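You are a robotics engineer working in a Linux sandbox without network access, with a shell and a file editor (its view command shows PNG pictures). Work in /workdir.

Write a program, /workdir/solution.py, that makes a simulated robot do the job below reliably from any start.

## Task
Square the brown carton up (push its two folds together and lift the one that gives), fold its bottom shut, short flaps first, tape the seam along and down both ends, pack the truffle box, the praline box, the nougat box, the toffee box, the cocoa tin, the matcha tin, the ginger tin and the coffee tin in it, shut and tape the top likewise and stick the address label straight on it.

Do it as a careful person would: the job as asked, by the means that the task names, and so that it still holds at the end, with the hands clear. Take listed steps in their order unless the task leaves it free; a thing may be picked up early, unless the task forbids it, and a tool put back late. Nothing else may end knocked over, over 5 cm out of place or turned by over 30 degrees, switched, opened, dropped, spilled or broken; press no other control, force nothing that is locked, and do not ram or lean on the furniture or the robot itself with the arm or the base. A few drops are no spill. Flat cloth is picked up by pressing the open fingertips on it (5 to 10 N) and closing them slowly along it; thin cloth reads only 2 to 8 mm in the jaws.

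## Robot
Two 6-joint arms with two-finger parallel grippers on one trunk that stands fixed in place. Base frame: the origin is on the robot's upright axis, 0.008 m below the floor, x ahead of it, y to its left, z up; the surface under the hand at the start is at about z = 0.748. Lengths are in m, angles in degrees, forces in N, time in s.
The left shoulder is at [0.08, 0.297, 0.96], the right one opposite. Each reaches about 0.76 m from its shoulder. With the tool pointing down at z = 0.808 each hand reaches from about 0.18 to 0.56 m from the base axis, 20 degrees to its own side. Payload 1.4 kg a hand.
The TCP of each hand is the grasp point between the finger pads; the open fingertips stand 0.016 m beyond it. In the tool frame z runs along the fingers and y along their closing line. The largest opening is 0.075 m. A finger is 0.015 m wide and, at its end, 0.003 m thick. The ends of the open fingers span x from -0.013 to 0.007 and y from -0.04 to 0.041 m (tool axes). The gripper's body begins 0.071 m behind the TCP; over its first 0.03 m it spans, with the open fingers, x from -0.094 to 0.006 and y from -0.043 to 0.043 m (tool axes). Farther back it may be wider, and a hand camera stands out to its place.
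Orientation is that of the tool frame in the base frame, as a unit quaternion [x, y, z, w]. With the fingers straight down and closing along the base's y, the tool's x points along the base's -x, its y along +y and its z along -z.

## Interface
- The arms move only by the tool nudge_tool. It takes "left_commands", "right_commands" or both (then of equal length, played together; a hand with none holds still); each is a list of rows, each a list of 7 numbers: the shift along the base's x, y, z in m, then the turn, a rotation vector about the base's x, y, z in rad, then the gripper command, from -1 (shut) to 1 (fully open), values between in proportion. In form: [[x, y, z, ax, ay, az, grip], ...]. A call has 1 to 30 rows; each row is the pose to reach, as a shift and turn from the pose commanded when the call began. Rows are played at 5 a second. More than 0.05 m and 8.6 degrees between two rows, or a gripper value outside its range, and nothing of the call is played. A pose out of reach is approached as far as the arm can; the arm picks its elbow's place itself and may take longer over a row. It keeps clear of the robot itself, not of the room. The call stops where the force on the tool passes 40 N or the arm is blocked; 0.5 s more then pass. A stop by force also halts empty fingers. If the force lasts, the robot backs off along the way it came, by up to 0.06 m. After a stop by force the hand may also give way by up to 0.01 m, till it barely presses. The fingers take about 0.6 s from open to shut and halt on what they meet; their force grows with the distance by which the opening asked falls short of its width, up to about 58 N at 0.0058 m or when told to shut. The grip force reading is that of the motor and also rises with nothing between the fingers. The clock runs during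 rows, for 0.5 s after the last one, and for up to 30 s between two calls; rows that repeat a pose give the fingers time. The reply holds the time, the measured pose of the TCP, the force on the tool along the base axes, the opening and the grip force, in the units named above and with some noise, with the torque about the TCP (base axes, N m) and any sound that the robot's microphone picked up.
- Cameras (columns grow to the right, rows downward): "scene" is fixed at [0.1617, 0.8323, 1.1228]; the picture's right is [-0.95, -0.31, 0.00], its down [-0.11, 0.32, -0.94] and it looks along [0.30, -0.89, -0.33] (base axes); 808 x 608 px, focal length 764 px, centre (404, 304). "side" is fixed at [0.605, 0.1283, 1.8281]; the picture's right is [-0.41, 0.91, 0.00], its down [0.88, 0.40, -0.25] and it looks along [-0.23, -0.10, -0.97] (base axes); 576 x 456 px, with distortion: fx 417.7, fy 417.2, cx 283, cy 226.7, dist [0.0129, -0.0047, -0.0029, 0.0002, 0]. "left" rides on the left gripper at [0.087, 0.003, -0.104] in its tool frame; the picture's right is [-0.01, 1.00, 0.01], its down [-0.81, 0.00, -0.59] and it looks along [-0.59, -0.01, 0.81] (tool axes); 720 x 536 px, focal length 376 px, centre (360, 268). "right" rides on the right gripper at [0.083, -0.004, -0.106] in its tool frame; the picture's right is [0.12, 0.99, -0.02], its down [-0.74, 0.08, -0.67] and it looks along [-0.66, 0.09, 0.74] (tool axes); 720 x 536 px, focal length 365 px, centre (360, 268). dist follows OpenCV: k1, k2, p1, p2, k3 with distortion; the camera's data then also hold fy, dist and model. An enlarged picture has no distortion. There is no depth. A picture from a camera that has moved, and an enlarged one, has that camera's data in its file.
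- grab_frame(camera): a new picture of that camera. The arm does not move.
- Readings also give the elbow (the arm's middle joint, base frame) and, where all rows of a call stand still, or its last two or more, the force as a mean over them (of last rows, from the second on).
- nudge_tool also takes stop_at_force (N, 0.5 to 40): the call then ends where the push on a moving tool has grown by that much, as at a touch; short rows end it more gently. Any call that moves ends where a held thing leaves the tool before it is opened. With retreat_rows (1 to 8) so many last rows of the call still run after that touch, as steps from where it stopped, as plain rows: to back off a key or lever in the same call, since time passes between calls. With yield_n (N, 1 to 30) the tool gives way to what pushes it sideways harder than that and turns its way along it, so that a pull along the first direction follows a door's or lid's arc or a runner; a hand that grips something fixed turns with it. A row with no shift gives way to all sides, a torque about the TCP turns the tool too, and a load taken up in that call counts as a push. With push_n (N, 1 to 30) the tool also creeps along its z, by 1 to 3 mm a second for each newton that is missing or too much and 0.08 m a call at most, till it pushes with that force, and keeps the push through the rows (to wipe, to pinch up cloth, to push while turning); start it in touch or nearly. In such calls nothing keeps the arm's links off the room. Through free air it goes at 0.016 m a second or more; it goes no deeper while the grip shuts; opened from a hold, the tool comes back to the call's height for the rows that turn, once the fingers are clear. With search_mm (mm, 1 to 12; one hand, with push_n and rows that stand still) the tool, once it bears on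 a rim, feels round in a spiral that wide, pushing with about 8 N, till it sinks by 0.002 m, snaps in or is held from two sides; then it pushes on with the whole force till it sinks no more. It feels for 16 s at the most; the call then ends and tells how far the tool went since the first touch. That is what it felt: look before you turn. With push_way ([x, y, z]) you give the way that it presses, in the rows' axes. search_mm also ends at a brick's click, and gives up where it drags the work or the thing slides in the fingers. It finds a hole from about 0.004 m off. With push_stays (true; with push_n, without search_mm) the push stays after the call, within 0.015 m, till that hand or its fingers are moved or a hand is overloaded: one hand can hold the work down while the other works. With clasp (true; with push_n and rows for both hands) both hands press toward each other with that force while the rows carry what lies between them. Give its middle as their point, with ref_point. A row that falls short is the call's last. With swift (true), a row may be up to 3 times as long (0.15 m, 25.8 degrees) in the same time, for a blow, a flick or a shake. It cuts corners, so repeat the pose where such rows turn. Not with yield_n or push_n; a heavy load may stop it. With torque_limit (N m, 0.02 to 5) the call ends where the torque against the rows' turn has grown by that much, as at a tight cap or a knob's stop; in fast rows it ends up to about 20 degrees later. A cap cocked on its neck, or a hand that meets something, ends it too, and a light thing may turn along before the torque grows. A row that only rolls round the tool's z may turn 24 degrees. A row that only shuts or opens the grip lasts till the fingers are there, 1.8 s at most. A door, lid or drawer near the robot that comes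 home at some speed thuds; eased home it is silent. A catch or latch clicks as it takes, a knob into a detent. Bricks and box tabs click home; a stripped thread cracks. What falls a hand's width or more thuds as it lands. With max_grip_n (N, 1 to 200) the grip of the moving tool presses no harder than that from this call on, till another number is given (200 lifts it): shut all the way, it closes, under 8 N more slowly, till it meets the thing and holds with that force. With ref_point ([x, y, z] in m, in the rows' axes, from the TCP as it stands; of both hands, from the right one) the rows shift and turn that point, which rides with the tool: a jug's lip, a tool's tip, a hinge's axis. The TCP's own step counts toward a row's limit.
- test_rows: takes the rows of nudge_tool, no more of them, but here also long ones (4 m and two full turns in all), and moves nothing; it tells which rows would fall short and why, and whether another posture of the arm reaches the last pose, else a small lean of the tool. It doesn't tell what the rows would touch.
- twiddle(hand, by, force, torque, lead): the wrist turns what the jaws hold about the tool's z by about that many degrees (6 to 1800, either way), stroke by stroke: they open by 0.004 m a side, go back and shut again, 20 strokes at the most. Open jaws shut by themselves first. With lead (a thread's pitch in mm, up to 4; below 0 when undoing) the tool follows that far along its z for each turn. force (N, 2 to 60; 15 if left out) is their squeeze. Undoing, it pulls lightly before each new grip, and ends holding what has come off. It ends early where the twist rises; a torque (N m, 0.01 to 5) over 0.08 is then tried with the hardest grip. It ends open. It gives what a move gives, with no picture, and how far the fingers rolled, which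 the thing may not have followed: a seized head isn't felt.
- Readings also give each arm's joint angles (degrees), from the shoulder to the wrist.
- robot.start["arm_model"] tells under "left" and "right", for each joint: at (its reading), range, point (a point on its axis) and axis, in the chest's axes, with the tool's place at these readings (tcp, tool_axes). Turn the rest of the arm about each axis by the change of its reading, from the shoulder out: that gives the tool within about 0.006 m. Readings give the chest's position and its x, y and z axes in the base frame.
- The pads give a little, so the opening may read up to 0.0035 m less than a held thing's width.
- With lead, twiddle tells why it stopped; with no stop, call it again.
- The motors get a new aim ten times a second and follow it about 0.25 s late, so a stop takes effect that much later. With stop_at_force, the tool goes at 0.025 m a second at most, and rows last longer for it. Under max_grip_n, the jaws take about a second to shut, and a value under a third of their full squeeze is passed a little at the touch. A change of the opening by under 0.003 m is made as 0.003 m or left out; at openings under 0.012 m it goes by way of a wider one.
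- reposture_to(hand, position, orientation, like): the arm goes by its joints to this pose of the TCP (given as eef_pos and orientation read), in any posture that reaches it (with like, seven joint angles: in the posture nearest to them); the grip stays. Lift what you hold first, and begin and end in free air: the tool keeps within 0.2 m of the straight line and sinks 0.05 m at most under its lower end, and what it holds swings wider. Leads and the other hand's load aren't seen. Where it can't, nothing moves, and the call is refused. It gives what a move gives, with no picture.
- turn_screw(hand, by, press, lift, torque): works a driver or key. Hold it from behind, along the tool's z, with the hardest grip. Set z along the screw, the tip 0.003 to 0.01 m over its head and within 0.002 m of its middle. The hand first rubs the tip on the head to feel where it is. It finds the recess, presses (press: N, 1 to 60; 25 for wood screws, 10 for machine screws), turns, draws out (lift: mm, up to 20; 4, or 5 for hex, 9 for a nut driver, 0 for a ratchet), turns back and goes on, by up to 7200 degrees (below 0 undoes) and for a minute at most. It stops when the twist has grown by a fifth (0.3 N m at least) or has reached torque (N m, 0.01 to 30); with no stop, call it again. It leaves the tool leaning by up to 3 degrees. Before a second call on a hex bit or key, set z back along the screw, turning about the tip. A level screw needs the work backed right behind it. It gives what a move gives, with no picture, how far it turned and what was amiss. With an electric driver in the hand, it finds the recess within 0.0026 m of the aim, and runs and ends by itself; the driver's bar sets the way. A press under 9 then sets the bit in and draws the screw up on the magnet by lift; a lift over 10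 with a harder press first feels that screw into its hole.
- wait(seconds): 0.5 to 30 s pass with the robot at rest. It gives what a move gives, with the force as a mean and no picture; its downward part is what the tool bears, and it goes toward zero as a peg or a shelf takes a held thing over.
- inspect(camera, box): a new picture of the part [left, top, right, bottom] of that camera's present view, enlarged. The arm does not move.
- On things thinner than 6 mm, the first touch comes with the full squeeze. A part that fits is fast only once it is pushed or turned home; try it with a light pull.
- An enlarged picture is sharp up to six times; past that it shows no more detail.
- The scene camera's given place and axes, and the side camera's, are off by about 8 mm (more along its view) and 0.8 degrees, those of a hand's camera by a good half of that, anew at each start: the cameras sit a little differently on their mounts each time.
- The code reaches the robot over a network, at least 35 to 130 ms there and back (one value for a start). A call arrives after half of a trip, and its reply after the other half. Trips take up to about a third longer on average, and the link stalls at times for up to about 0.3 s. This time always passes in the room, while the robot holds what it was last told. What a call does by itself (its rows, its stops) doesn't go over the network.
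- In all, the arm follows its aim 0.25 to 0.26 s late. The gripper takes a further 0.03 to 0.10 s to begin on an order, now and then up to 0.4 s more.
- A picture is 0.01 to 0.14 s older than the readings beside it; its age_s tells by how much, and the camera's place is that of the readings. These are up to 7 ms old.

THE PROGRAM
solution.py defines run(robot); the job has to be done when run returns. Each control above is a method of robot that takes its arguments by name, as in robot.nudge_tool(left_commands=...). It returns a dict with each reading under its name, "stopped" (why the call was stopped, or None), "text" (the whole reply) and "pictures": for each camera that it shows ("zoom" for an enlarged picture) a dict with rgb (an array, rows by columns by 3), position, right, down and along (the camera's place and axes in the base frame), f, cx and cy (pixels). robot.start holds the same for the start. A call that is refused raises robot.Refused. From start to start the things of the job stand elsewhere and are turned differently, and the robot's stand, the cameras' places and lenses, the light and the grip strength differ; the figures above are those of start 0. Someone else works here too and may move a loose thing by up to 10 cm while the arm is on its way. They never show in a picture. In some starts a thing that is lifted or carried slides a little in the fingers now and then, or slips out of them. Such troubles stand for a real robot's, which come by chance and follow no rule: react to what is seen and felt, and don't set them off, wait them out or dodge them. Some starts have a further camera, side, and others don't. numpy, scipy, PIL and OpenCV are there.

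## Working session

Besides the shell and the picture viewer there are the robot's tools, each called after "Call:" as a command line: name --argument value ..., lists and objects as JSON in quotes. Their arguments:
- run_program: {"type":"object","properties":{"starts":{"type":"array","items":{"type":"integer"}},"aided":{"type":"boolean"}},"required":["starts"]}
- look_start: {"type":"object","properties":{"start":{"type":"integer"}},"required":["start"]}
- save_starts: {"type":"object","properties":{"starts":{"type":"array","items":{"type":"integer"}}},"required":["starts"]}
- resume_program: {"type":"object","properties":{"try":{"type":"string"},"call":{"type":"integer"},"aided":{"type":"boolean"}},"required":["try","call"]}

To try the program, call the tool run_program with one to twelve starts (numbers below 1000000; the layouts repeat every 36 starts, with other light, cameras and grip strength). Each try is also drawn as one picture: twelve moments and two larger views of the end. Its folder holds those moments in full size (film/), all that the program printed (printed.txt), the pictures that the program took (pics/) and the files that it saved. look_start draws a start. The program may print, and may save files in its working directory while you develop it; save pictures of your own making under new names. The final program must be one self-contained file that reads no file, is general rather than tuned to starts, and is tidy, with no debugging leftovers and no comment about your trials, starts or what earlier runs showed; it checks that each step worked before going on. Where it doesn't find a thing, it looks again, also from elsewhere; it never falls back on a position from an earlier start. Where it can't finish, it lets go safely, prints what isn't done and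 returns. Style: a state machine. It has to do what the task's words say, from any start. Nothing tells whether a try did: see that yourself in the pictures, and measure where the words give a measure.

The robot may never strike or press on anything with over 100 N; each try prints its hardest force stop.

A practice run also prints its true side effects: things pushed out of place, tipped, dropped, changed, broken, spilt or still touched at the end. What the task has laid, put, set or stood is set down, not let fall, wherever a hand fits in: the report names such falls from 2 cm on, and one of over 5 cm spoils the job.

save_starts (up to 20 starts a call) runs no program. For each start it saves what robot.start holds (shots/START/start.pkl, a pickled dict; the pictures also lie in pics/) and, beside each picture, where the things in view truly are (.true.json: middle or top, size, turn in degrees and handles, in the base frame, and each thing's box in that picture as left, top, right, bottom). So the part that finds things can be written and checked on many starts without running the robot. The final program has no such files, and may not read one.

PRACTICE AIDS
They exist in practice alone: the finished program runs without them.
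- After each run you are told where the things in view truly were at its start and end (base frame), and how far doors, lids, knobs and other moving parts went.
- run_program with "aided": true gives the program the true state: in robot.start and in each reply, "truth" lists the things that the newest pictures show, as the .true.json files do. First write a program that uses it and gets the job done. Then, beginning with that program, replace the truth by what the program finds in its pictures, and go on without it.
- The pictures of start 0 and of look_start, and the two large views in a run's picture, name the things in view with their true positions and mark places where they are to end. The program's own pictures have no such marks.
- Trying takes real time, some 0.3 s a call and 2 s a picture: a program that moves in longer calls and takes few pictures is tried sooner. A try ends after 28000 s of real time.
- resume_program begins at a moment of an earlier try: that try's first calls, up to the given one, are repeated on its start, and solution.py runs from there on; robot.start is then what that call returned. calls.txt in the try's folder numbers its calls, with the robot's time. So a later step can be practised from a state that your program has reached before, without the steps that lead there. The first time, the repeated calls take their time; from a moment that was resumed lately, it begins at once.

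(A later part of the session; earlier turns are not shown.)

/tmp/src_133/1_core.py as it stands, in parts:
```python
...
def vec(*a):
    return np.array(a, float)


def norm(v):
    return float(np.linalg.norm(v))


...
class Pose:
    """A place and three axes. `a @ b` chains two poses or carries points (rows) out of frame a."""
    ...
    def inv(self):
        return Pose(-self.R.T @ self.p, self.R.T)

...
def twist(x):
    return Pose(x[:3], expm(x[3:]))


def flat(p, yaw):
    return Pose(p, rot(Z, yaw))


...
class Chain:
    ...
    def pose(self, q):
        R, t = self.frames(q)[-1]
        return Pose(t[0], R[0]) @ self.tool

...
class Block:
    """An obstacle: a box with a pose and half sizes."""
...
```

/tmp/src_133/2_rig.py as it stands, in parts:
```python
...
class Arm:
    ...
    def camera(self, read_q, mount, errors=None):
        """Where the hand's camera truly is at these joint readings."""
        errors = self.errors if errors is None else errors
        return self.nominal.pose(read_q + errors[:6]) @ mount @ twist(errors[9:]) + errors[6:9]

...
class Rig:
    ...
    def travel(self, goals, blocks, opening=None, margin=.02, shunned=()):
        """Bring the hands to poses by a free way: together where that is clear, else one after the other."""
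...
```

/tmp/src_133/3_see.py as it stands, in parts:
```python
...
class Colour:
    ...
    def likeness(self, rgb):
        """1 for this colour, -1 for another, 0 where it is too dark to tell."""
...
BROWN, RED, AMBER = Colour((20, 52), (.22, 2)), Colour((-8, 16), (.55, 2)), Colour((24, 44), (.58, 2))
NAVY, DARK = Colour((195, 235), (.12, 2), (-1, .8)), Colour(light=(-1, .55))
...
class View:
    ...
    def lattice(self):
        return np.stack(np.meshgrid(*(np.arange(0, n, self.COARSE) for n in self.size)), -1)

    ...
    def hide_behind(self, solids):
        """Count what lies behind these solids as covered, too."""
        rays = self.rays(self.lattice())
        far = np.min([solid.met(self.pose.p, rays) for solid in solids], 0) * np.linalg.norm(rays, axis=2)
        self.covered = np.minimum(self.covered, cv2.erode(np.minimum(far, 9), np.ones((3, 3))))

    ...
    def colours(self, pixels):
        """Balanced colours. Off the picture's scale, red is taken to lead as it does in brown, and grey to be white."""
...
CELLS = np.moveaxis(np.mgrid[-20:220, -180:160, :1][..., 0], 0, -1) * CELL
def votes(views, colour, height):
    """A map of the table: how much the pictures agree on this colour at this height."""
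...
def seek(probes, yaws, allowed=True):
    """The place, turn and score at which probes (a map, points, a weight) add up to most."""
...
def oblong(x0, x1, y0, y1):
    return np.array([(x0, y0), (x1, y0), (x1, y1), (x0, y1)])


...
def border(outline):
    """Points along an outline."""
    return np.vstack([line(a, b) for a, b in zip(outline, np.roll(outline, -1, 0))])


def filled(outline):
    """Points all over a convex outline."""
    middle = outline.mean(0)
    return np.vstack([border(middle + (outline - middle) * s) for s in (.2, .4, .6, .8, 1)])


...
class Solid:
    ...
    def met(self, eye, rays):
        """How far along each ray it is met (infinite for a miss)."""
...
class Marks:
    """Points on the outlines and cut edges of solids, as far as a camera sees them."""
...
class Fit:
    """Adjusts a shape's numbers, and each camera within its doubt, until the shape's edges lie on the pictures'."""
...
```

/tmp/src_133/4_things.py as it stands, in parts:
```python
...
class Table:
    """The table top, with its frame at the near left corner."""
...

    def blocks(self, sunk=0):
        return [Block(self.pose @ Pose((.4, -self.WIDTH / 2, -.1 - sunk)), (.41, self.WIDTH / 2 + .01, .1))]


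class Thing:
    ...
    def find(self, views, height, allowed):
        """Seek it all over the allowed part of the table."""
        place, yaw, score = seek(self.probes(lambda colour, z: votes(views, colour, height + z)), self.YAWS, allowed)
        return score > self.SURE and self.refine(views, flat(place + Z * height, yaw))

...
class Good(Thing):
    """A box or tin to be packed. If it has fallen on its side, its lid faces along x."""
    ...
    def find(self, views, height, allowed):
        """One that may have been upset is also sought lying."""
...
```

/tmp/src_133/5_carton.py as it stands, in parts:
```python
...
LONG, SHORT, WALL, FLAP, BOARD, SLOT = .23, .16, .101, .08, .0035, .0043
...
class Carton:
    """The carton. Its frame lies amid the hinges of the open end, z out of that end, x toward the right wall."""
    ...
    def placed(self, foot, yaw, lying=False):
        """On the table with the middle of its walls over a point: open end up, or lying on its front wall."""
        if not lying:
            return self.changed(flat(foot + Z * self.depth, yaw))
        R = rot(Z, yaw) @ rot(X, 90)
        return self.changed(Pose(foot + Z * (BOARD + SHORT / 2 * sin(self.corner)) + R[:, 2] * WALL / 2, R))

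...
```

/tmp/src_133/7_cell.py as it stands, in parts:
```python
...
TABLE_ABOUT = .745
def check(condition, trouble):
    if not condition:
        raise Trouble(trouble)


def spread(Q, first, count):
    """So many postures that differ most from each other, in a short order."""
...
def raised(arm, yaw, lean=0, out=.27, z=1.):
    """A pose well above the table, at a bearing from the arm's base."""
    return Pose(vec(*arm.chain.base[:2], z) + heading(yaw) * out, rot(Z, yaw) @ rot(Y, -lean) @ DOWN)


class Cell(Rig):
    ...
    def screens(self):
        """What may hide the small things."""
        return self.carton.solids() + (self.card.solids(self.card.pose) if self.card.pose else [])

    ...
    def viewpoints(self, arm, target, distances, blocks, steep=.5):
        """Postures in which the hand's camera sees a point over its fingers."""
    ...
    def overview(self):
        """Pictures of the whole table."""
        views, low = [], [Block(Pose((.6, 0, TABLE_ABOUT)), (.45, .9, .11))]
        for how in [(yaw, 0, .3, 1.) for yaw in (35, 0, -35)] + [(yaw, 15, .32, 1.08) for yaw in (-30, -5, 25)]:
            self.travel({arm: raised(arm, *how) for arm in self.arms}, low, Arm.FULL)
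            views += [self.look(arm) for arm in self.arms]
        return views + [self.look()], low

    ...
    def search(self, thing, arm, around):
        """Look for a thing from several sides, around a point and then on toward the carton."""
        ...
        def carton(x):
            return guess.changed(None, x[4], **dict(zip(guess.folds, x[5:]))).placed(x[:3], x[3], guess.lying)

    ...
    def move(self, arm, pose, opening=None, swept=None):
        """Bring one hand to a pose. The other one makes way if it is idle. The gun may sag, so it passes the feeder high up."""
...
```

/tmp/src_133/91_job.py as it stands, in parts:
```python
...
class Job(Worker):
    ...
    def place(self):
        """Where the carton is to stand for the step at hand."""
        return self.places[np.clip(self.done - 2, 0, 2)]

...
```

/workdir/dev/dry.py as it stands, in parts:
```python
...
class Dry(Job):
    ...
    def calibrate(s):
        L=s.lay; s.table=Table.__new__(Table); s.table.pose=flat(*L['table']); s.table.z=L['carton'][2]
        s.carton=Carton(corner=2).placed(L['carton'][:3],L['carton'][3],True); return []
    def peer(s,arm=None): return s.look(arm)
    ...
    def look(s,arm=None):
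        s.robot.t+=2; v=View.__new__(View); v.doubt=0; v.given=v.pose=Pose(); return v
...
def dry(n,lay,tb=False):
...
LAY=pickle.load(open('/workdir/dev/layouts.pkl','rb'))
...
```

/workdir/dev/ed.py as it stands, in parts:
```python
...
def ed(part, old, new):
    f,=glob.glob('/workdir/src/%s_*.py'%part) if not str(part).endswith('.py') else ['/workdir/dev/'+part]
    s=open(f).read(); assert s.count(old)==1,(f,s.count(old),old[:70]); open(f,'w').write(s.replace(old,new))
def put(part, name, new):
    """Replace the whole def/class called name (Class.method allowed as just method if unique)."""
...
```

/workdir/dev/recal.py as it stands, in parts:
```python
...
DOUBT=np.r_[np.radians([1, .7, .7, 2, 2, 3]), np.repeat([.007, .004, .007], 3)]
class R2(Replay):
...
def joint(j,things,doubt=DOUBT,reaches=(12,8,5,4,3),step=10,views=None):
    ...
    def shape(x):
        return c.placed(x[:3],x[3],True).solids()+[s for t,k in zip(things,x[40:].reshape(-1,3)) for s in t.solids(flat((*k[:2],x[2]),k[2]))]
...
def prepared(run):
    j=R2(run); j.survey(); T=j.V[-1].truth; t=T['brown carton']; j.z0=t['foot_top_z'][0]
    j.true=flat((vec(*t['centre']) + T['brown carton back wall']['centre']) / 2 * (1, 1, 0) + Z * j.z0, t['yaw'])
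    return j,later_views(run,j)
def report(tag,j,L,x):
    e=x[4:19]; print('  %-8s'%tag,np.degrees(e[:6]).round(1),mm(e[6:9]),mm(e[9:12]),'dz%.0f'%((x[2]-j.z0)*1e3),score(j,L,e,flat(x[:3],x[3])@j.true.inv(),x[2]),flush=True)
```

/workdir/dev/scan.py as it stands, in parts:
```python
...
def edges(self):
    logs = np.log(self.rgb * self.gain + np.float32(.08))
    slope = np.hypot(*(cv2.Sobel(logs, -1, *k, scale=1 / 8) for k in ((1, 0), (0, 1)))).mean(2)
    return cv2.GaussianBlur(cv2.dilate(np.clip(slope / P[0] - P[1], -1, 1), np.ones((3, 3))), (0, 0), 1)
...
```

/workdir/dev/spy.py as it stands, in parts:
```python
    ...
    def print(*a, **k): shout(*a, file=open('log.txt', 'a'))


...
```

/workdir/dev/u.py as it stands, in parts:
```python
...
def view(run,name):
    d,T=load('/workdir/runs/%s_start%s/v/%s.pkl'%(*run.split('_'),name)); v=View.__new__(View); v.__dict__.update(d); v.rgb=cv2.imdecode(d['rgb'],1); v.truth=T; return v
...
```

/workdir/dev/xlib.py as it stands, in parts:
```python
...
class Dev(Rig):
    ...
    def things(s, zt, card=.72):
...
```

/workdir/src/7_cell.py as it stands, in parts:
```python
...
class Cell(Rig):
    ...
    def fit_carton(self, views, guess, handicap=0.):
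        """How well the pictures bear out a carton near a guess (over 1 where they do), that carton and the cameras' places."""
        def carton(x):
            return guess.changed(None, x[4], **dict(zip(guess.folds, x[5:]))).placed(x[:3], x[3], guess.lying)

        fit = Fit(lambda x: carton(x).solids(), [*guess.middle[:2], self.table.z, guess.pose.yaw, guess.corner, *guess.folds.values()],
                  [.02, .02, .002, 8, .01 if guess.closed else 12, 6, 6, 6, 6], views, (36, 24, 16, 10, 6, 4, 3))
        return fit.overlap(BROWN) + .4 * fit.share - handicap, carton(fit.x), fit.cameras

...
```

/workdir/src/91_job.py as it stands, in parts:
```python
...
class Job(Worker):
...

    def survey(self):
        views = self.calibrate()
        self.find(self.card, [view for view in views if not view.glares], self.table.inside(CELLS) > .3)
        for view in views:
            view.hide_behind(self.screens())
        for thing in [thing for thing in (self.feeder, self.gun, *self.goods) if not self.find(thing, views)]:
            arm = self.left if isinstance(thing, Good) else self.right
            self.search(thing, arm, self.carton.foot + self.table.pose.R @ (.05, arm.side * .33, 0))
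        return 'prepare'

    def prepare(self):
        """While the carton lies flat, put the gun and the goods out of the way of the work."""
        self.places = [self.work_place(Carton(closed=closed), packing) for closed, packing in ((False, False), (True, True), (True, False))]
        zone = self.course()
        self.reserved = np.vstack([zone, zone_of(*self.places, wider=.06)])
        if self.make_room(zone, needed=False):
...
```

```bash
cd /workdir && sed -n 1,215p src/8_moving.py; cat dev/dry.py dev/dr.sh
```

```text
# ---------------------------------------------------------------- moving things about

def gap_to(points, radii, blocks):
    return min((block.distance(points) - radii).min() for block in blocks)


def zone_of(*parts, wider=0.):
    """Balls (x, y, z, radius) for the room that cartons and steps take."""
    return np.vstack([np.column_stack([part.swept[0][0], part.swept[1] - .02]) if isinstance(part, Step)
                      else np.pad(part.points(), ((0, 0), (0, 1)), constant_values=.008 + wider) for part in parts])


def between(a, b, share, lift=0.):
    """The carton part of the way from one rest to another, with its lowest edge so high over the table."""
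    yaw, roll = a.pose.yaw + wrap(b.pose.yaw - a.pose.yaw) * share, 90 * (a.lying + (int(b.lying) - a.lying) * share)
    carton = a.changed(tip_at(a.middle + (b.middle - a.middle) * share, rot(Z, yaw) @ rot(X, roll), vec(0, 0, -WALL / 2)))
    return a.changed(carton.pose + Z * (a.foot[2] + lift - carton.foot[2]))


class Mover(Cell):
    """Takes, carries and puts down the goods, the gun and the carton."""

    def __init__(self, robot):
        super().__init__(robot)
        self.gun_home, self.gun_taken, self.gun_turned, self.roller = None, None, False, None
        self.places, self.reserved, self.blocked = [], NOWHERE, Counter()

    def grid(self, xs, ys, step=.02):
        points = np.array([(x, y, self.table.z) for x in np.arange(*xs, step) for y in np.arange(*ys, step)])
        return points[self.table.inside(points) > 0]

    def surroundings(self):
        """What the carton and the hands have to keep clear of; the goods can be put aside."""
        return self.fixed() + (self.gun.blocks() if self.gun_turned and not self.right.held else [])

    def room_for(self, carton):
        points = carton.points()
        return min((self.table.inside(points).min() + .035) / .04, gap_to(points, 0, self.surroundings()[1:] + ROBOT) / .025, 1)

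    def in_the_way(self, zone):
        return [thing for thing in self.loose() if gap_to(zone[:, :3], zone[:, 3], thing.blocks()) < .008]

    def remoteness(self, points):
        """How far points are from the left arm's base."""
        return np.linalg.norm((points - self.left.chain.base)[..., :2], axis=-1)

    def by_distance(self, things):
        return sorted(things, key=lambda thing: self.remoteness(thing.pose.p))

    def make_room(self, zone, needed=True):
        """Put aside what stands in a zone; if it is not needed yet, only as much as there is room for. Tells whether it moved anything."""
        moved = False
        for thing in self.by_distance(self.in_the_way(zone)):
            if thing is self.gun:
                self.turn_gun(zone)
            elif needed or len(self.spots_aside(thing, zone)) > 2:
                self.shift_good(thing, zone)
            else:
                continue
            moved = True
        return moved

    def grasp(self, thing, step, opening, force):
        arm = step.arm
        self.approach(step, opening=opening)
        slip = self.confirm(thing, arm)
        above, there = (aim.within(slip) for aim in step.aims)
        self.go({arm: [above, there]}, speed=.07, hold=1)
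        self.settle(arm, tolerance=.002, tries=3)
        check(norm(arm.lag()) < .007, f'the hand does not get down to the {thing.name}')
        self.jaws(arm, 0, hold=5, max_grip_n=force)
        check(thing.WIDTHS[0] < arm.width < thing.WIDTHS[1], f'the {thing.name} is not in the jaws')
        arm.held, arm.grip = thing, thing.pose.inv() @ there.pose

    def lift(self, arm):
        self.back_off({arm: Z * .04 - arm.aim.pose.R[:, 2] * .015}, .06)
        check(arm.width > arm.held.WIDTHS[0], f'the {arm.held.name} slipped from the jaws')

    def lower_good(self, step):
        """Bring a good down to just over the table, and up again if it meets something before."""
        arm, (above, end) = step.arm, step.aims
        self.approach(step)
        self.go({arm: end + Z * .007}, speed=.08, hold=1)
        if arm.lag()[2] < -.011:
            self.go({arm: above})
            self.unknown.append(Block(end.pose @ arm.grip.inv(), (.03, .03, .02)))
            raise Trouble(f'something lies where the {arm.held.name} is to go')
        self.settle(arm, tries=2)

    def lower_gun(self, step):
        """A gun that has sagged in the jaws touches early. They then ease, so that it swings back."""
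        arm, (above, end) = step.arm, step.aims
        self.move(arm, above.pose, None, step.swept)
        for aim in (above, end + Z * .025, end + Z * .007):
            self.go({arm: aim}, speed=.08, hold=1)
            if arm.lag()[2] < -.006 and norm(arm.lag()) > .012:
                self.jaws(arm, 0, hold=5, max_grip_n=6)

    def release(self, arm, opening):
        thing, pose = arm.held, arm.pose @ arm.grip.inv()
        thing.pose, arm.held = flat((*pose.p[:2], self.table.z), pose.yaw), None
        self.go({arm: arm.aim.exerting(opening=opening)}, hold=3)

    def put_down(self, step, opening):
        arm = step.arm
        (self.lower_gun if arm.held is self.gun else self.lower_good)(step)
        self.go({arm: step.aims[-1].exerting(-Z * (arm.held.WEIGHT + .8))}, speed=.03, hold=1)
        self.release(arm, opening)
        self.back_off({arm: Z * .07})

    # the goods

    def picking(self, arm, good, tilt, short=0., askew=False, least=0.):
        return picking_plan(good.square, tilt, short, askew).best(arm, good.pose, self.blocks(good), None, least)

    def take_good(self, good, step):
        askew = good.square and abs(wrap(bearing(step.aims[1].pose.R[:, 1]) - good.pose.yaw, 90)) > 5
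        self.grasp(good, step, Arm.FULL if askew else .064, 10)

    def take_anyhow(self, arm, good, slant):
        """Take a good by the best grip that this hand finds, so that it can be stood upright if that can be. Tells whether it did."""
        step = righting_plan().best(arm, good.pose, self.blocks(good), None, .2) if good.lying else Step()
        if step.merit > 0:
            self.take_good(good, step)
            arm.grip, good.lying = Good.ON_SIDE.inv() @ arm.grip, False
            return True
        grips = [(1 - abs(tilt - slant) / 100 - short * 15, (tilt, short, not good.lying))
                 for tilt in (0, 15, 30, 40, 46, -16, -28) for short in {0, .006 * (tilt < 40)}]
        grip = pick_best(grips, lambda grip, least: self.picking(arm, good, *grip, max(least, .15)).merit)
        if grip:
            self.take_good(good, self.picking(arm, good, *grip))
        return bool(grip)

    def drag_good(self, good):
        top = good.pose.p + Z * (2 * Good.ON_SIDE.p[2] if good.lying else Good.HEIGHT)
        step = finest(dragging_plan().best(arm, flat(top, bearing(top - arm.chain.base)), self.blocks(good)) for arm in self.arms)
        check(step.merit > 0, f'the hands cannot get at the {good.name}')
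        self.approach(step, opening=0)
        arm, slip = step.arm, self.confirm(good, step.arm) @ top - top
        slip = max((slip, slip / 2, slip * 0), key=lambda slip: min(arm.reach(step.aims[1].pose + slip), 1))
        above, on, near = (aim + slip for aim in step.aims)
        self.go({arm: [above, on]}, speed=.04, hold=2)
        self.go({arm: [near, near.exerting() + Z * .03]}, speed=.03, hold=1)
        self.relocate(good, arm, good.pose + (near.pose.p - on.pose.p) * .7)

    def shift_good(self, good, zone=NOWHERE):
        """Put a good out of the way and handy for the left hand. One too far for it is passed on by the right hand, or drawn nearer."""
        slants = {self.left: 40 * (self.remoteness_aside(good, zone) > .53), self.right: 0}
        arm = next((arm for arm in self.arms if not arm.held and self.take_anyhow(arm, good, slants[arm])), None)
        if arm:
            self.lift(arm)
            self.set_good_aside(arm, zone if arm is self.left else NOWHERE)
        else:
            self.drag_good(good)

    def spots_aside(self, good, zone):
        """Free spots for a good outside a zone, each with its worth."""
        spots = self.grid((.2, .72), (-.1, .75), .015)
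        spots = spots[self.carton.halo().distance(spots) > 0]
        off = np.abs(self.remoteness(spots) - .35)
        free = np.min([block.distance(spots + Z * .02) for block in self.blocks(good)[1:] + ROBOT], 0)
        worth = np.min([(free - .036) / .03, (self.table.inside(spots) - .035) / .02, (self.clearance(zone)(spots) - .044) / .02], 0)
        worth = np.clip(worth, 0, 1) * np.maximum(1 - (off / .14) ** 2, .16 - off / 2)
        worth *= np.clip((self.clearance(self.reserved)(spots) - .03) / .025, .4, 1)
        return [(w, spot) for w, spot in zip(worth, spots) if w > 0]

    def remoteness_aside(self, good, zone):
        """How far off the best spot for a good is."""
        return max(((worth, self.remoteness(spot)) for worth, spot in self.spots_aside(good, zone)), default=(0, np.inf))[1]

    def set_good_aside(self, arm, zone=NOWHERE):
        blocks, spots = self.blocks(), self.spots_aside(arm.held, zone)
        plan = Plan([(arm.held.lying * abs(yaw - 180) / 30, [Aim(flat(Z * z, yaw) @ arm.grip) for z in (.05, 0)])
                     for yaw in range(0, 360, 15)], .064)
        spot = pick_best([(worth, flat(spot, bearing(spot - arm.chain.base))) for worth, spot in spots],
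                         lambda spot, least: plan.best(arm, spot, blocks, None, least).merit)
        check(spot, f'there is no room to put the {arm.held.name} aside')
        self.put_down(plan.best(arm, spot, blocks), min(arm.width + .018, Arm.FULL))

    def clearance(self, zone):
        """A function that tells how far points on the table are from the low part of a zone."""
        free, origin = np.ones(CELLS.shape[:2], np.uint8), CELLS[0, 0, :2]
        for x, y, _, radius in (zone[zone[:, 2] - zone[:, 3] < self.table.z + .08] - (*origin, 0, 0)) / CELL:
            cv2.circle(free, (round(y), round(x)), round(radius), 0, -1)
        far = cv2.distanceTransform(free, cv2.DIST_L2, 5) * CELL
        return lambda points: far[tuple(np.moveaxis(np.clip((points[..., :2] - origin) / CELL + .5, 0, vec(*far.shape) - 1).astype(int), -1, 0))]

    # the tape gun

    def gun_step(self, pose, reverse, cartons=()):
        return gun_plan(reverse).best(self.right, pose, self.blocks(self.gun) + [block for carton in cartons for block in carton.blocks()])

    def take_gun(self, reverse):
        step = self.gun_step(self.gun.pose, reverse)
        check(step.merit > 0, 'the hand cannot get at the tape gun')
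        self.grasp(self.gun, step, .045, 200)
        self.gun_home, self.gun_taken = self.gun_home or self.gun.pose, self.gun_taken or self.gun.pose
        self.roller = self.see_roller() if reverse else None
        self.lift(self.right)

    def see_roller(self):
        """Where in the tool's frame the roller of the gripped gun is seen to be."""
        arm, view = self.right, self.look(self.right)
        hand = arm.pose
        fit = max((Fit(lambda x: self.gun.solids(hand @ twist(x) @ arm.grip.inv()), (0, 0, 0, 0, sag, 0), (.003, .001, .003, .01, .12, .01),
                       [view], (40, 28, 18, 12, 8, 5, 4, 3)) for sag in (0, -.1, .1)), key=lambda fit: fit.share)
        return twist(fit.x) @ arm.grip.inv() @ Gun.ROLLER

    def towing(self, start, shift, least=0.):
        """The step that draws the gun over the table. Its way may be as tight as its start is."""
        blocks, frames = self.blocks(self.gun), [start + shift * share for share in (0, 0, 0, 0, .5, 1)]
        first, *gaps = (gap_to(balls[:, :3], balls[:, 3], blocks[1:]) for balls in (self.gun.balls(start + shift * i / 7) for i in range(8)))
        room = min((min(gaps) - min(first - .008, 0)) / .015, (self.table.inside(frames[-1] @ Gun.BALANCE) - .03) / .02)
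"""Dry run: ideal robot, beliefs are true."""
from u import *
import u, traceback
class Fake:
    class Refused(Exception): pass
    def __init__(s,n):
        s.start=dict(start_of(n)); s.t=0
        s.P={h:Pose(s.start[h+'_eef_pos'],Rotation.from_quat(s.start[h+'_orientation']).as_matrix()) for h in ('left','right')}; s.w={h:.075 for h in s.P}
    def nudge_tool(s,**k):
        r=dict(stopped=None,text='heard: rip')
        for h in s.P:
            if h+'_commands' in k:
                c=k[h+'_commands'][-1]; n=len(k[h+'_commands'])
                s.P[h]=Pose(s.P[h].p+c[:3],expm(c[3:6])@s.P[h].R); s.w[h]=(c[6]+1)/2*.075
            r.update({h+'_eef_pos':s.P[h].p,h+'_orientation':Rotation.from_matrix(s.P[h].R).as_quat(),h+'_ft_force':np.zeros(3),h+'_gripper_width':max(s.w[h],s.job.want.get(h,0)),h+'_gripper_force':0})
        s.t+=n*.2+.7
        return r
STIFFNESS[:]=1e6; VERBOSE=[0]
Label.refine=lambda s,v,g: setattr(s,"pose",g) or True
class Dry(Job):
    def __init__(s,n,lay):
        s.want={}; f=Fake(n); f.job=s; super().__init__(f); s.lay=lay; s.out=[]
    def calibrate(s):
        L=s.lay; s.table=Table.__new__(Table); s.table.pose=flat(*L['table']); s.table.z=L['carton'][2]
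        s.carton=Carton(corner=2).placed(L['carton'][:3],L['carton'][3],True); return []
    def peer(s,arm=None): return s.look(arm)
    def find(s,t,views,*a): t.pose=flat((*s.lay[t.name.replace('tape ','').replace('label ','')][0][:2],s.table.z),s.lay[t.name.replace('tape ','').replace('label ','')][1]); return True
    def relocate(s,t,arm,g): t.pose=g; s.want.clear(); s.out.append('D'); return True
    def bare_spots(s): return 0
    def review_goods(s): list(s.tour(s.left,np.mean([g.pose.p for g in s.goods],0)))
    def look(s,arm=None):
        s.robot.t+=2; v=View.__new__(View); v.doubt=0; v.given=v.pose=Pose(); return v
    def fit_carton(s,views,guess,*a): return (1.3 if guess is s.carton else .5),guess,{v:Pose() for v in views}
    def confirm(s,t,arm):
        if t is not s.feeder and s.state!='return_gun' or t is s.gun and norm(t.pose.p-s.gun_home.p)>.01: s.want[arm.name]=.046 if isinstance(t,Good) else .02
        return Pose()
    def tow_gun(s,shift):
        s.out.append('TOW'+mm(shift[:2])); super().tow_gun(shift); s.want.clear()
    def release(s,arm,o): s.want.pop(arm.name,0); super().release(arm,o)
    def approach(s,*steps,**k):
        s.low=min([s.low]+[st.merit for st in steps]); super().approach(*steps,**k)
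    def shift_good(s,g,*a):
        p=g.pose.p; super().shift_good(g,*a); s.out.append('g'+(g.name[:3]+mm(p[:2])+mm(g.pose.p[:2]))*VERBOSE[0])
    def turn_gun(s,*a): super().turn_gun(*a); s.out.append('GUN%d(%.2f,%.2f,%.0f)'%(s.gun_turned,*s.gun.pose.p[:2],s.gun.pose.yaw))
    def slide(s,g): super().slide(g); s.out.append('S(%.2f,%.2f,%.0f)'%(*g.foot[:2],g.pose.yaw))
    def see_roller(s): return Z
    def carry_toward(s,*t): super().carry_toward(*t); s.out.append('C(%.2f,%.2f,%.0f)'%(*s.carton.pose.p[:2],s.carton.pose.yaw))
def dry(n,lay,tb=False):
    j=Dry(n%100,lay); t0=time.time(); last=None
    try:
        while j.state:
            if j.state!=last: j.low=1; t1=time.time(); last=j.state; k=0
            j.state=getattr(j,j.state)(); k+=1
            check(k<25,'loop')
            if j.state!=last: j.out.append('%s:%.1f'%(last,j.low)+('/%.0fs'%(time.time()-t1) if time.time()-t1>3 else ''))
        r='ok'
    except Trouble as e:
        r='FAIL %s: %s @%s'%(j.state,e,[f.name for f in traceback.extract_tb(e.__traceback__)][2:-1])
    print(n,r,'cpu %.0f sim %.0f'%(time.time()-t0,j.robot.t),' '.join(j.out),flush=True)
    return j
LAY=pickle.load(open('/workdir/dev/layouts.pkl','rb'))
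if __name__=='__main__':
    for n in map(int,sys.argv[1:]) if sys.argv[1:] else LAY: dry(n,LAY[n])
#!/bin/bash
cd /workdir/dev; a=(); b=(); i=0; for n in ${@:-1 2 4 7 9 10 11 13 14 15 16 17}; do if ((i++%2)); then a+=($n); else b+=($n); fi; done
: > /tmp/d1.txt; ([ ${#a[@]} -gt 0 ] && timeout 550 python3 dry.py ${a[@]} > /tmp/d1.txt 2>&1 &  timeout 550 python3 dry.py ${b[@]} > /tmp/d2.txt 2>&1; wait); cat /tmp/d1.txt /tmp/d2.txt | sed -E 's/ [a-z_]*:(1.0|0.[6-9])(\/[0-9]s)?//g; s/0\././g' | cut -c1-420
```

```bash
cd /workdir && grep -n "tour" runs/132_start23/trace.txt | cut -c1-60 | head -40 | awk '{print $1,$3,substr($4,1,1)}' | cut -d: -f2 | tr '\n' ';'; echo; for r in 59 418 432; do grep "tour" runs/132_start$r/trace.txt | awk '{print $1,substr($4,1,1)}' | head -24 | tr '\n' ';'; echo; done; cat dev/ed.py | head -30; dev/q <<'E'
from dry import *
for n in range(36):
    j=Dry(n,LAY[n]); j.calibrate(); place=j.carton.foot*(1,1,0)
    for a in j.arms: j.travel({a: raised(a,25,15,.32,1.08)},[],Arm.FULL)
    low=[Block(Pose((.6, 0, TABLE_ABOUT)), (.45, .9, .11)),Block(Pose((place[0] + .37, 0, .9)), (.2, .6, .17)), Block(Pose((.5, place[1] * .7, 1)), (.5, .015, .5))]
    Q=[j.viewpoints(arm, place + vec(0, arm.side * .06, TABLE_ABOUT), (.26, .31, .36), low, .55) for arm in j.arms]
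    print(n,round(j.table.pose.yaw),[(len(q),np.degrees(np.ptp(spread(q,a.q,8),0))[[0,4]].round().astype(int).tolist()) for q,a in zip(Q,j.arms)],end=' | ' if n%2==0 else '\n')
E
```

```text
#44 tour.travel r;#48 tour.travel r;#50 tour.travel r;#52 tour.travel r;#54 tour.travel r;#57 tour.travel r;#59 tour.travel r;#61 tour.travel r;#63 tour.travel r;#66 tour.travel r;#123 tour.travel r;#126 tour.travel r;#128 tour.travel r;#130 tour.travel l;#132 tour.travel l;#134 tour.travel l;#136 tour.travel l;#165 tour.travel l;#168 tour.travel l;#170 tour.travel l;#172 tour.travel l;#218 tour.travel l;#221 tour.travel l;#223 tour.travel l;#225 tour.travel l;#238 tour.travel l;#240 tour.travel l;#242 tour.travel l;#244 tour.travel l;#281 tour.travel l;#285 tour.travel l;
#45 r;#49 r;#52 r;#55 r;#523 l;#525 l;#528 l;#530 l;#539 l;#541 l;#543 l;#545 l;#622 l;#625 l;#627 l;#630 l;
#61 l;#63 l;#65 l;#68 l;#443 l;#445 l;#448 l;#450 l;
#351 r;#354 r;#356 l;#358 l;#361 l;#363 l;#448 l;#450 l;#454 l;#456 l;#554 l;#556 l;#559 l;#561 l;
"""ed(file, old, new): exact single replacement in src."""
import glob
def ed(part, old, new):
    f,=glob.glob('/workdir/src/%s_*.py'%part) if not str(part).endswith('.py') else ['/workdir/dev/'+part]
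    s=open(f).read(); assert s.count(old)==1,(f,s.count(old),old[:70]); open(f,'w').write(s.replace(old,new))
def put(part, name, new):
    """Replace the whole def/class called name (Class.method allowed as just method if unique)."""
    import ast
    f,=glob.glob('/workdir/src/%s_*.py'%part) if not str(part).endswith('.py') else ['/workdir/dev/'+part]
    s=open(f).read(); tree=ast.parse(s); scope=tree
    if '.' in name:
        c,name=name.split('.'); scope,=[n for n in tree.body if getattr(n,'name',0)==c]
    cands=[n for top in scope.body for n in [top]+(top.body if isinstance(top,ast.ClassDef) else []) if getattr(n,'name',0)==name]
    assert len(cands)==1,(name,len(cands)); n=cands[0]; L=s.split('\n'); a=min([n.lineno]+[d.lineno for d in n.decorator_list])-1
    new=new.strip('\n'); L[a:n.end_lineno+(0 if new else 1+(n.col_offset==0))]=new.split('\n') if new else []
    open(f,'w').write('\n'.join(L))
0 -1 [(75, [49, 54]), (63, [40, 44])] | 1 1 [(60, [42, 58]), (46, [23, 42])]
2 -5 [(98, [59, 72]), (47, [47, 66])] | 3 4 [(57, [48, 63]), (83, [48, 57])]
4 3 [(85, [68, 41]), (44, [56, 62])] | 5 -1 [(107, [51, 47]), (91, [47, 54])]
6 1 [(78, [55, 70]), (98, [55, 73])] | 7 0 [(87, [53, 52]), (82, [55, 54])]
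8 4 [(83, [41, 47]), (90, [46, 50])] | 9 -6 [(55, [52, 75]), (87, [65, 75])]
10 -4 [(102, [45, 58]), (65, [38, 52])] | 11 5 [(66, [47, 63]), (79, [48, 60])]
12 7 [(79, [48, 54]), (80, [49, 51])] | 13 6 [(88, [43, 60]), (76, [42, 54])]
14 -3 [(82, [54, 55]), (87, [57, 52])] | 15 6 [(86, [47, 59]), (68, [26, 43])]
16 1 [(81, [42, 55]), (35, [23, 37])] | 17 6 [(116, [49, 53]), (39, [22, 29])]
18 -1 [(53, [43, 69]), (102, [61, 73])] | 19 0 [(98, [50, 42]), (73, [46, 59])]
20 -2 [(68, [45, 52]), (80, [38, 52])] | 21 0 [(110, [57, 61]), (62, [43, 62])]
22 0 [(74, [44, 51]), (104, [46, 47])] | 23 -38 [(14, [18, 37]), (49, [56, 33])]
24 -4 [(23, [27, 53]), (114, [55, 56])] | 25 -1 [(86, [29, 42]), (66, [33, 48])]
26 3 [(69, [53, 56]), (84, [49, 50])] | 27 4 [(104, [63, 69]), (89, [45, 51])]
28 3 [(77, [46, 53]), (100, [44, 44])] | 29 0 [(98, [48, 59]), (75, [34, 52])]
30 -7 [(80, [53, 53]), (68, [40, 44])] | 31 -1 [(52, [37, 50]), (88, [55, 65])]
32 -3 [(74, [44, 48]), (81, [54, 53])] | 33 2 [(81, [89, 56]), (41, [52, 57])]
34 2 [(100, [50, 45]), (65, [49, 56])] | 35 -4 [(78, [41, 60]), (76, [29, 44])]
```

```bash
cd /workdir && timeout 570 dev/q <<'E'
from recal import *
import u
old=Marks.__init__
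def init(s,solids,view,pose,step):
    only=getattr(view,'only',None)
    if only:
        out=[]
        for k in solids:
            if getattr(k,'tag','carton')!=only:
                k=copy(k); k.colour=None; k.fluted=False; k.met=lambda e,r:np.full(r.shape[:-1],np.inf)
            out.append(k)
        solids=out
    old(s,solids,view,pose,step)
Marks.__init__=init
def tagged(g):
    k=copy(g); f=g.solids
    def solids(p):
        r=f(p)
        for s in r: s.tag='goods'
        return r
    k.solids=solids; return k
for run,a,b in (('132_23',130,142),('132_59',523,536),('132_418',443,455),('132_432',448,460)):
    j,L=prepared(run); print(run)
    report('old',j,L,np.r_[j.carton.foot,j.carton.pose.yaw,j.left.errors])
    G=flat(j.carton.foot,j.carton.pose.yaw)@j.true.inv()
    for v in j.V: v.covered=view(run,v.name).covered; v.only='carton'
    W=[view(run,k) for k in j.names if k[-1]=='l' and a<=int(k[:-1])<=b]
    for v in W: v.arm=j.left; v.only='goods'
    T=W[-1].truth; gs=[]
    for g in j.goods:
        k=tagged(g); t=T[g.name]; k.pose=G@flat((*t['centre'][:2],j.z0),t.get('yaw',0)); gs.append(k)
    f=joint(j,gs,DOUBT,(45, 30, 18, 10, 6, 4, 3),16,j.V+W); report('tour%d'%len(W),j,L,f.x)
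E
```

```text
132_23
  old      [ 0.2  0.8  0.5  2.5 -1.2  9. ] (1,0,1) (-1,6,4) dz8 n61 raw 7.6/11.8 mean(-1,-4) left 5.7/11.0
  tour5    [-0.4 -0.   0.4  3.4 -1.5  8. ] (-1,1,-0) (-0,7,9) dz9 n72 raw 3.6/7.9 mean(-1,-1) left 3.6/7.0
132_59
  old      [-0.3  0.5  0.8  2.4 -1.7  8.9] (1,4,-0) (4,1,3) dz4 n40 raw 6.1/7.8 mean(-2,-3) left 3.8/6.6
  tour5    [-0.4  0.6  0.8  2.3 -2.   9.3] (0,7,4) (3,1,4) dz-0 n59 raw 5.0/8.2 mean(2,-4) left 2.7/5.0
132_418
  old      [ 0.4  0.  -0.1 -2.2  0.6  3.6] (-4,2,0) (-3,1,0) dz2 n31 raw 4.7/7.4 mean(3,2) left 3.5/6.5
  tour5    [ 0.2  0.5  0.1 -2.6  0.6  3.6] (-6,0,3) (-4,0,1) dz-0 n33 raw 4.2/5.9 mean(3,1) left 1.7/4.4
132_432
  old      [ 0.4 -0.3  0.1 -2.5 -0.2 -0.4] (-7,2,0) (1,-1,-4) dz0 n22 raw 2.3/3.6 mean(1,2) left 1.2/2.4
  tour5    [ 0.3 -0.1  0.2 -2.6 -0.4 -0.5] (-9,1,2) (1,-2,-4) dz0 n22 raw 2.5/3.7 mean(2,2) left 0.9/1.8
```

```bash
cd /workdir && dev/q <<'E'
from ed import *
put(7,'Cell.calibrate','''
    def adjust(self, views, carton, goods=()):
        """Work out the errors of arms and cameras from pictures of the flat carton and of goods, each about where it is thought to be."""
        def cameras(x):
            errors = dict(zip(self.arms, x[4:34].reshape(2, -1)))
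            return [v.arm.camera(v.read_q, v.mount, errors[v.arm]) if v.arm else v.given @ twist(x[34:40]) for v in views]

        def solids(x):
            return carton.placed(x[:3], x[3], True).solids() + [
                solid for good, k in zip(goods, x[40:].reshape(-1, 3)) for solid in good.solids(flat((*k[:2], x[2]), k[2]))]

        doubt = np.r_[np.radians([1, .7, .7, 2, 2, 3]), np.repeat([.007, .004, .007], 3)]
        guess = np.r_[carton.foot, carton.pose.yaw, np.zeros(36), np.ravel([(*good.pose.p[:2], good.pose.yaw) for good in goods])]
        fit = Fit(solids, guess, np.r_[.03, .03, .015, 5, doubt, doubt, .006, .006, [.012] * 4, [.01, .01, 10] * len(goods)],
                  views, (45, 30, 18, 10, 6, 4, 3), 16, cameras)
        check(fit.share > (.3 if goods else .5), 'the pictures do not agree')
        for arm, errors in zip(self.arms, fit.x[4:34].reshape(2, -1)):
            arm.calibrate(errors)
        for view, pose in zip(views, cameras(fit.x)):
            view.pose = pose
        self.scene_error, self.carton = twist(fit.x[34:40]), carton.placed(fit.x[:3], fit.x[3], True)
        self.table = Table(views, fit.x[2])

    def calibrate(self):
        """Find the flat carton and adjust to it from many postures. Returns the pictures, and how far the left arm could swing for them."""
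        views, low = self.overview()
        brown, sheet = votes(views, BROWN, TABLE_ABOUT), oblong(-1, 1, -1, 1) * (LONG + SHORT, WALL + 2 * FLAP) / 2
        place, yaw, score = seek([(brown, filled(sheet * .95), 1), (brown, border(sheet * 1.12), -.5)], range(-150, -29, 3))
        check(score > .5, 'the flat carton is not in sight')
        low += [Block(Pose((place[0] + .37, 0, .9)), (.2, .6, .17)), Block(Pose((.5, place[1] * .7, 1)), (.5, .015, .5))]
        tours = [spread(self.viewpoints(arm, place + vec(0, arm.side * .06, TABLE_ABOUT), (.26, .31, .36), low, .55), arm.q, 8)
                 for arm in self.arms]
        for postures in zip(*tours):
            self.travel({arm: arm.chain.pose(q) for arm, q in zip(self.arms, postures)}, low[:2])
            views += [self.look(arm) for arm in self.arms]
        self.adjust(views, Carton(corner=2).placed(place + Z * TABLE_ABOUT, yaw, True))
        return views, math.degrees(np.ptp(tours[0], 0)[0])
''')
put(7,'Cell.tour','''
    def find_all(self, views):
        """Seek the card and all the small things. Returns those that are missing."""
        views = [copy(view) for view in views]
        self.find(self.card, [view for view in views if not view.glares], self.table.inside(CELLS) > .3)
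        for view in views:
            view.hide_behind(self.screens())
        return [thing for thing in (self.feeder, self.gun, *self.goods) if not self.find(thing, views)]

    def tour(self, arm, target, distances=(.32, .4), count=4):
        """Pictures of a point from several sides."""
        for q in spread(self.viewpoints(arm, target, distances, self.blocks()), arm.q, count):
            self.move(arm, arm.chain.pose(q), Arm.FULL)
            yield self.peer(arm)
''')
put(91,'Job.survey','''
    def survey(self):
        """Find everything. If the left hand saw the carton from one side only, the goods serve to adjust it, too."""
        views, swing = self.calibrate()
        missing = self.find_all(views)
        goods = [good for good in self.goods if good not in missing]
        if swing < 25 and goods:
            views += self.tour(self.left, np.mean([good.pose.p for good in goods], 0) + Z * Good.HEIGHT, (.22, .3, .38), 8)
            self.adjust(views, self.carton, goods)
            missing = self.find_all(views)
        for thing in missing:
            arm = self.left if isinstance(thing, Good) else self.right
            self.search(thing, arm, self.carton.foot + self.table.pose.R @ (.05, arm.side * .33, 0))
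        return 'prepare'
''')
put(3,'Fit.overlap','''
    def overlap(self, colour, table):
        """1 if the shape has this colour all over and nothing right beside it has, but for the floor; else less by the share that differs."""
        wrong, area = 0, 0
        for view, pose in self.cameras.items():
            pixels = view.lattice()[::2, ::2]
            rays, rgb = view.rays(pixels, pose), view.colours(pixels)
            far = np.min([solid.met(pose.p, rays) for solid in self.solids], 0) * np.linalg.norm(rays, axis=2)
            seen, inside, alike = view.covered[::2, ::2] > np.minimum(far, 2), np.isfinite(far), colour.likeness(rgb)
            floor = table.missed_by(pose.p, rays) & (DARK.likeness(rgb) > 0)
            beside = (cv2.dilate(inside.astype(np.uint8), np.ones((7, 7))) > 0) & ~inside & ~floor
            wrong, area = wrong + (seen & (inside & (alike < -.5) | beside & (alike > .6))).sum(), area + (seen & inside).sum()
        return (area - wrong) / (area + 5)
''')
ed(7,"fit.overlap(BROWN)","fit.overlap(BROWN, self.table)")
ed(4,'''    def blocks(self, sunk=0):''','''    def missed_by(self, eye, rays):
        """Which rays go past its edges."""
        return self.inside(eye + rays * (self.z - eye[2]) / np.minimum(rays[..., 2:], -.01)) < 0

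    def blocks(self, sunk=0):''')
ed('dry.py',"L['carton'][3],True); return []","L['carton'][3],True); return [],(18 if abs(s.table.pose.yaw)>20 else 50)\n    def adjust(s,*a): pass")
ed('dry.py',"v.given=v.pose=Pose(); return v","v.given=v.pose=Pose(); v.glares=False; v.hide_behind=lambda k:0; return v")
E
sed -n '/^class Card/,$p' src/4_things.py; grep -n "def plot" -A16 dev/u.py; dev/q <<'E'
from dry import *
VERBOSE[0]=1
dry(23,LAY[23])
E
```

```text
class Card(Thing):
    """The instruction card that leans behind the work, with its frame in the middle of its lower edge."""
    YAWS, SURE = range(-54, 55, 2), .5

    def probes(self, votes_at):
        cream = votes_at(CREAM, 0)
        ends = [line((.01, side * .235), (.01, side * .26)) for side in (1, -1)]
        return [(cream, filled(oblong(.01, .04, -.21, .21)), 1), (cream, line((-.012, -.22), (-.012, .22)), -.5),
                (cream, np.vstack(ends), -.3)]

    def solids(self, pose):
        return [Solid(pose @ Pose(R=rot(Y, -60)), oblong(0, .3, -.21, .21), 0, .001, CREAM)]

    def blocks(self):
        return [Block(self.pose @ Pose(R=rot(Y, -60)) @ Pose((.15, 0, -.08)), (.155, .215, .082))]
268:def plot(j,zone=None,cartons=(),px=700):
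269-    im=np.full((int(1.15*px),int(1.7*px),3),60,np.uint8)
270-    def P(p): p=np.atleast_2d(p); return np.round(np.column_stack([(.8-p[:,1])*px,(.95-p[:,0])*px])).astype(np.int32)
271-    def blk(b,c,t=-1):
272-        h=cv2.convexHull(P(b.pose@(np.array(list(product((1,-1),repeat=3)))*b.half)))
273-        cv2.fillPoly(im,[h],c) if t<0 else cv2.polylines(im,[h],True,c,t)
274-    blk(j.table.blocks()[0],(170,170,170))
275-    if zone is not None:
276-        for b in zone[zone[:,2]-zone[:,3]<j.table.z+.08]: cv2.circle(im,tuple(P(b[:3])[0].tolist()),max(int(b[3]*px),1),(150,200,230),-1)
277-    for b in j.fixed()[1:]: blk(b,(120,80,40))
278-    for t in j.loose():
279-        for b in t.blocks(): blk(b,(0,0,220) if t is j.gun else (0,150,0))
280-    for i,c in enumerate([j.carton,*cartons]): cv2.polylines(im,[cv2.convexHull(P(c.points()))],True,(20,70,130) if not i else (200,0,200),2 if not i else 1)
281-    for b in ROBOT[:4]: blk(b,(0,0,0),1)
282-    return im
23 ok cpu 79 sim 2012 survey:1.0 gcof(405,158)(470,245) gtof(445,97)(515,290) ggin(495,-72)(590,215) gnou(611,31)(590,125) gpra(499,-205)(680,140) D gtru(697,22)(673,32) gtru(673,32)(650,80) TOW(103,-75) D GUN1(0.13,-0.74,-148) prepare:0.1/47s S(0.37,-0.16,-85) square:0.9 gmat(577,-181)(365,110) S(0.43,-0.10,-85) C(0.38,-0.10,-85) C(0.42,-0.13,-46) stand:0.2/4s fold:0.7/4s tape:0.7 check_tape:1.0 ggin(590,215)(425,170) gtru(650,80)(590,215) gpra(680,140)(485,110) gather:0.3 S(0.43,-0.13,-76) turn_over:0.4/6s gmat(365,110)(590,35) C(0.33,-0.03,-120) set_up:0.9 gpra(485,110)(515,290) gtru(590,215)(515,290) gnou(590,125)(515,290) gmat(590,35)(470,245) pack:0.2/3s C(0.51,-0.08,-41) stand:0.9 fold:0.7 tape:0.7 check_tape:1.0 S(0.34,-0.10,-71) label:0.5/5s TOW(-95,69) D return_gun:0.9 clear_hands:1.0
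```

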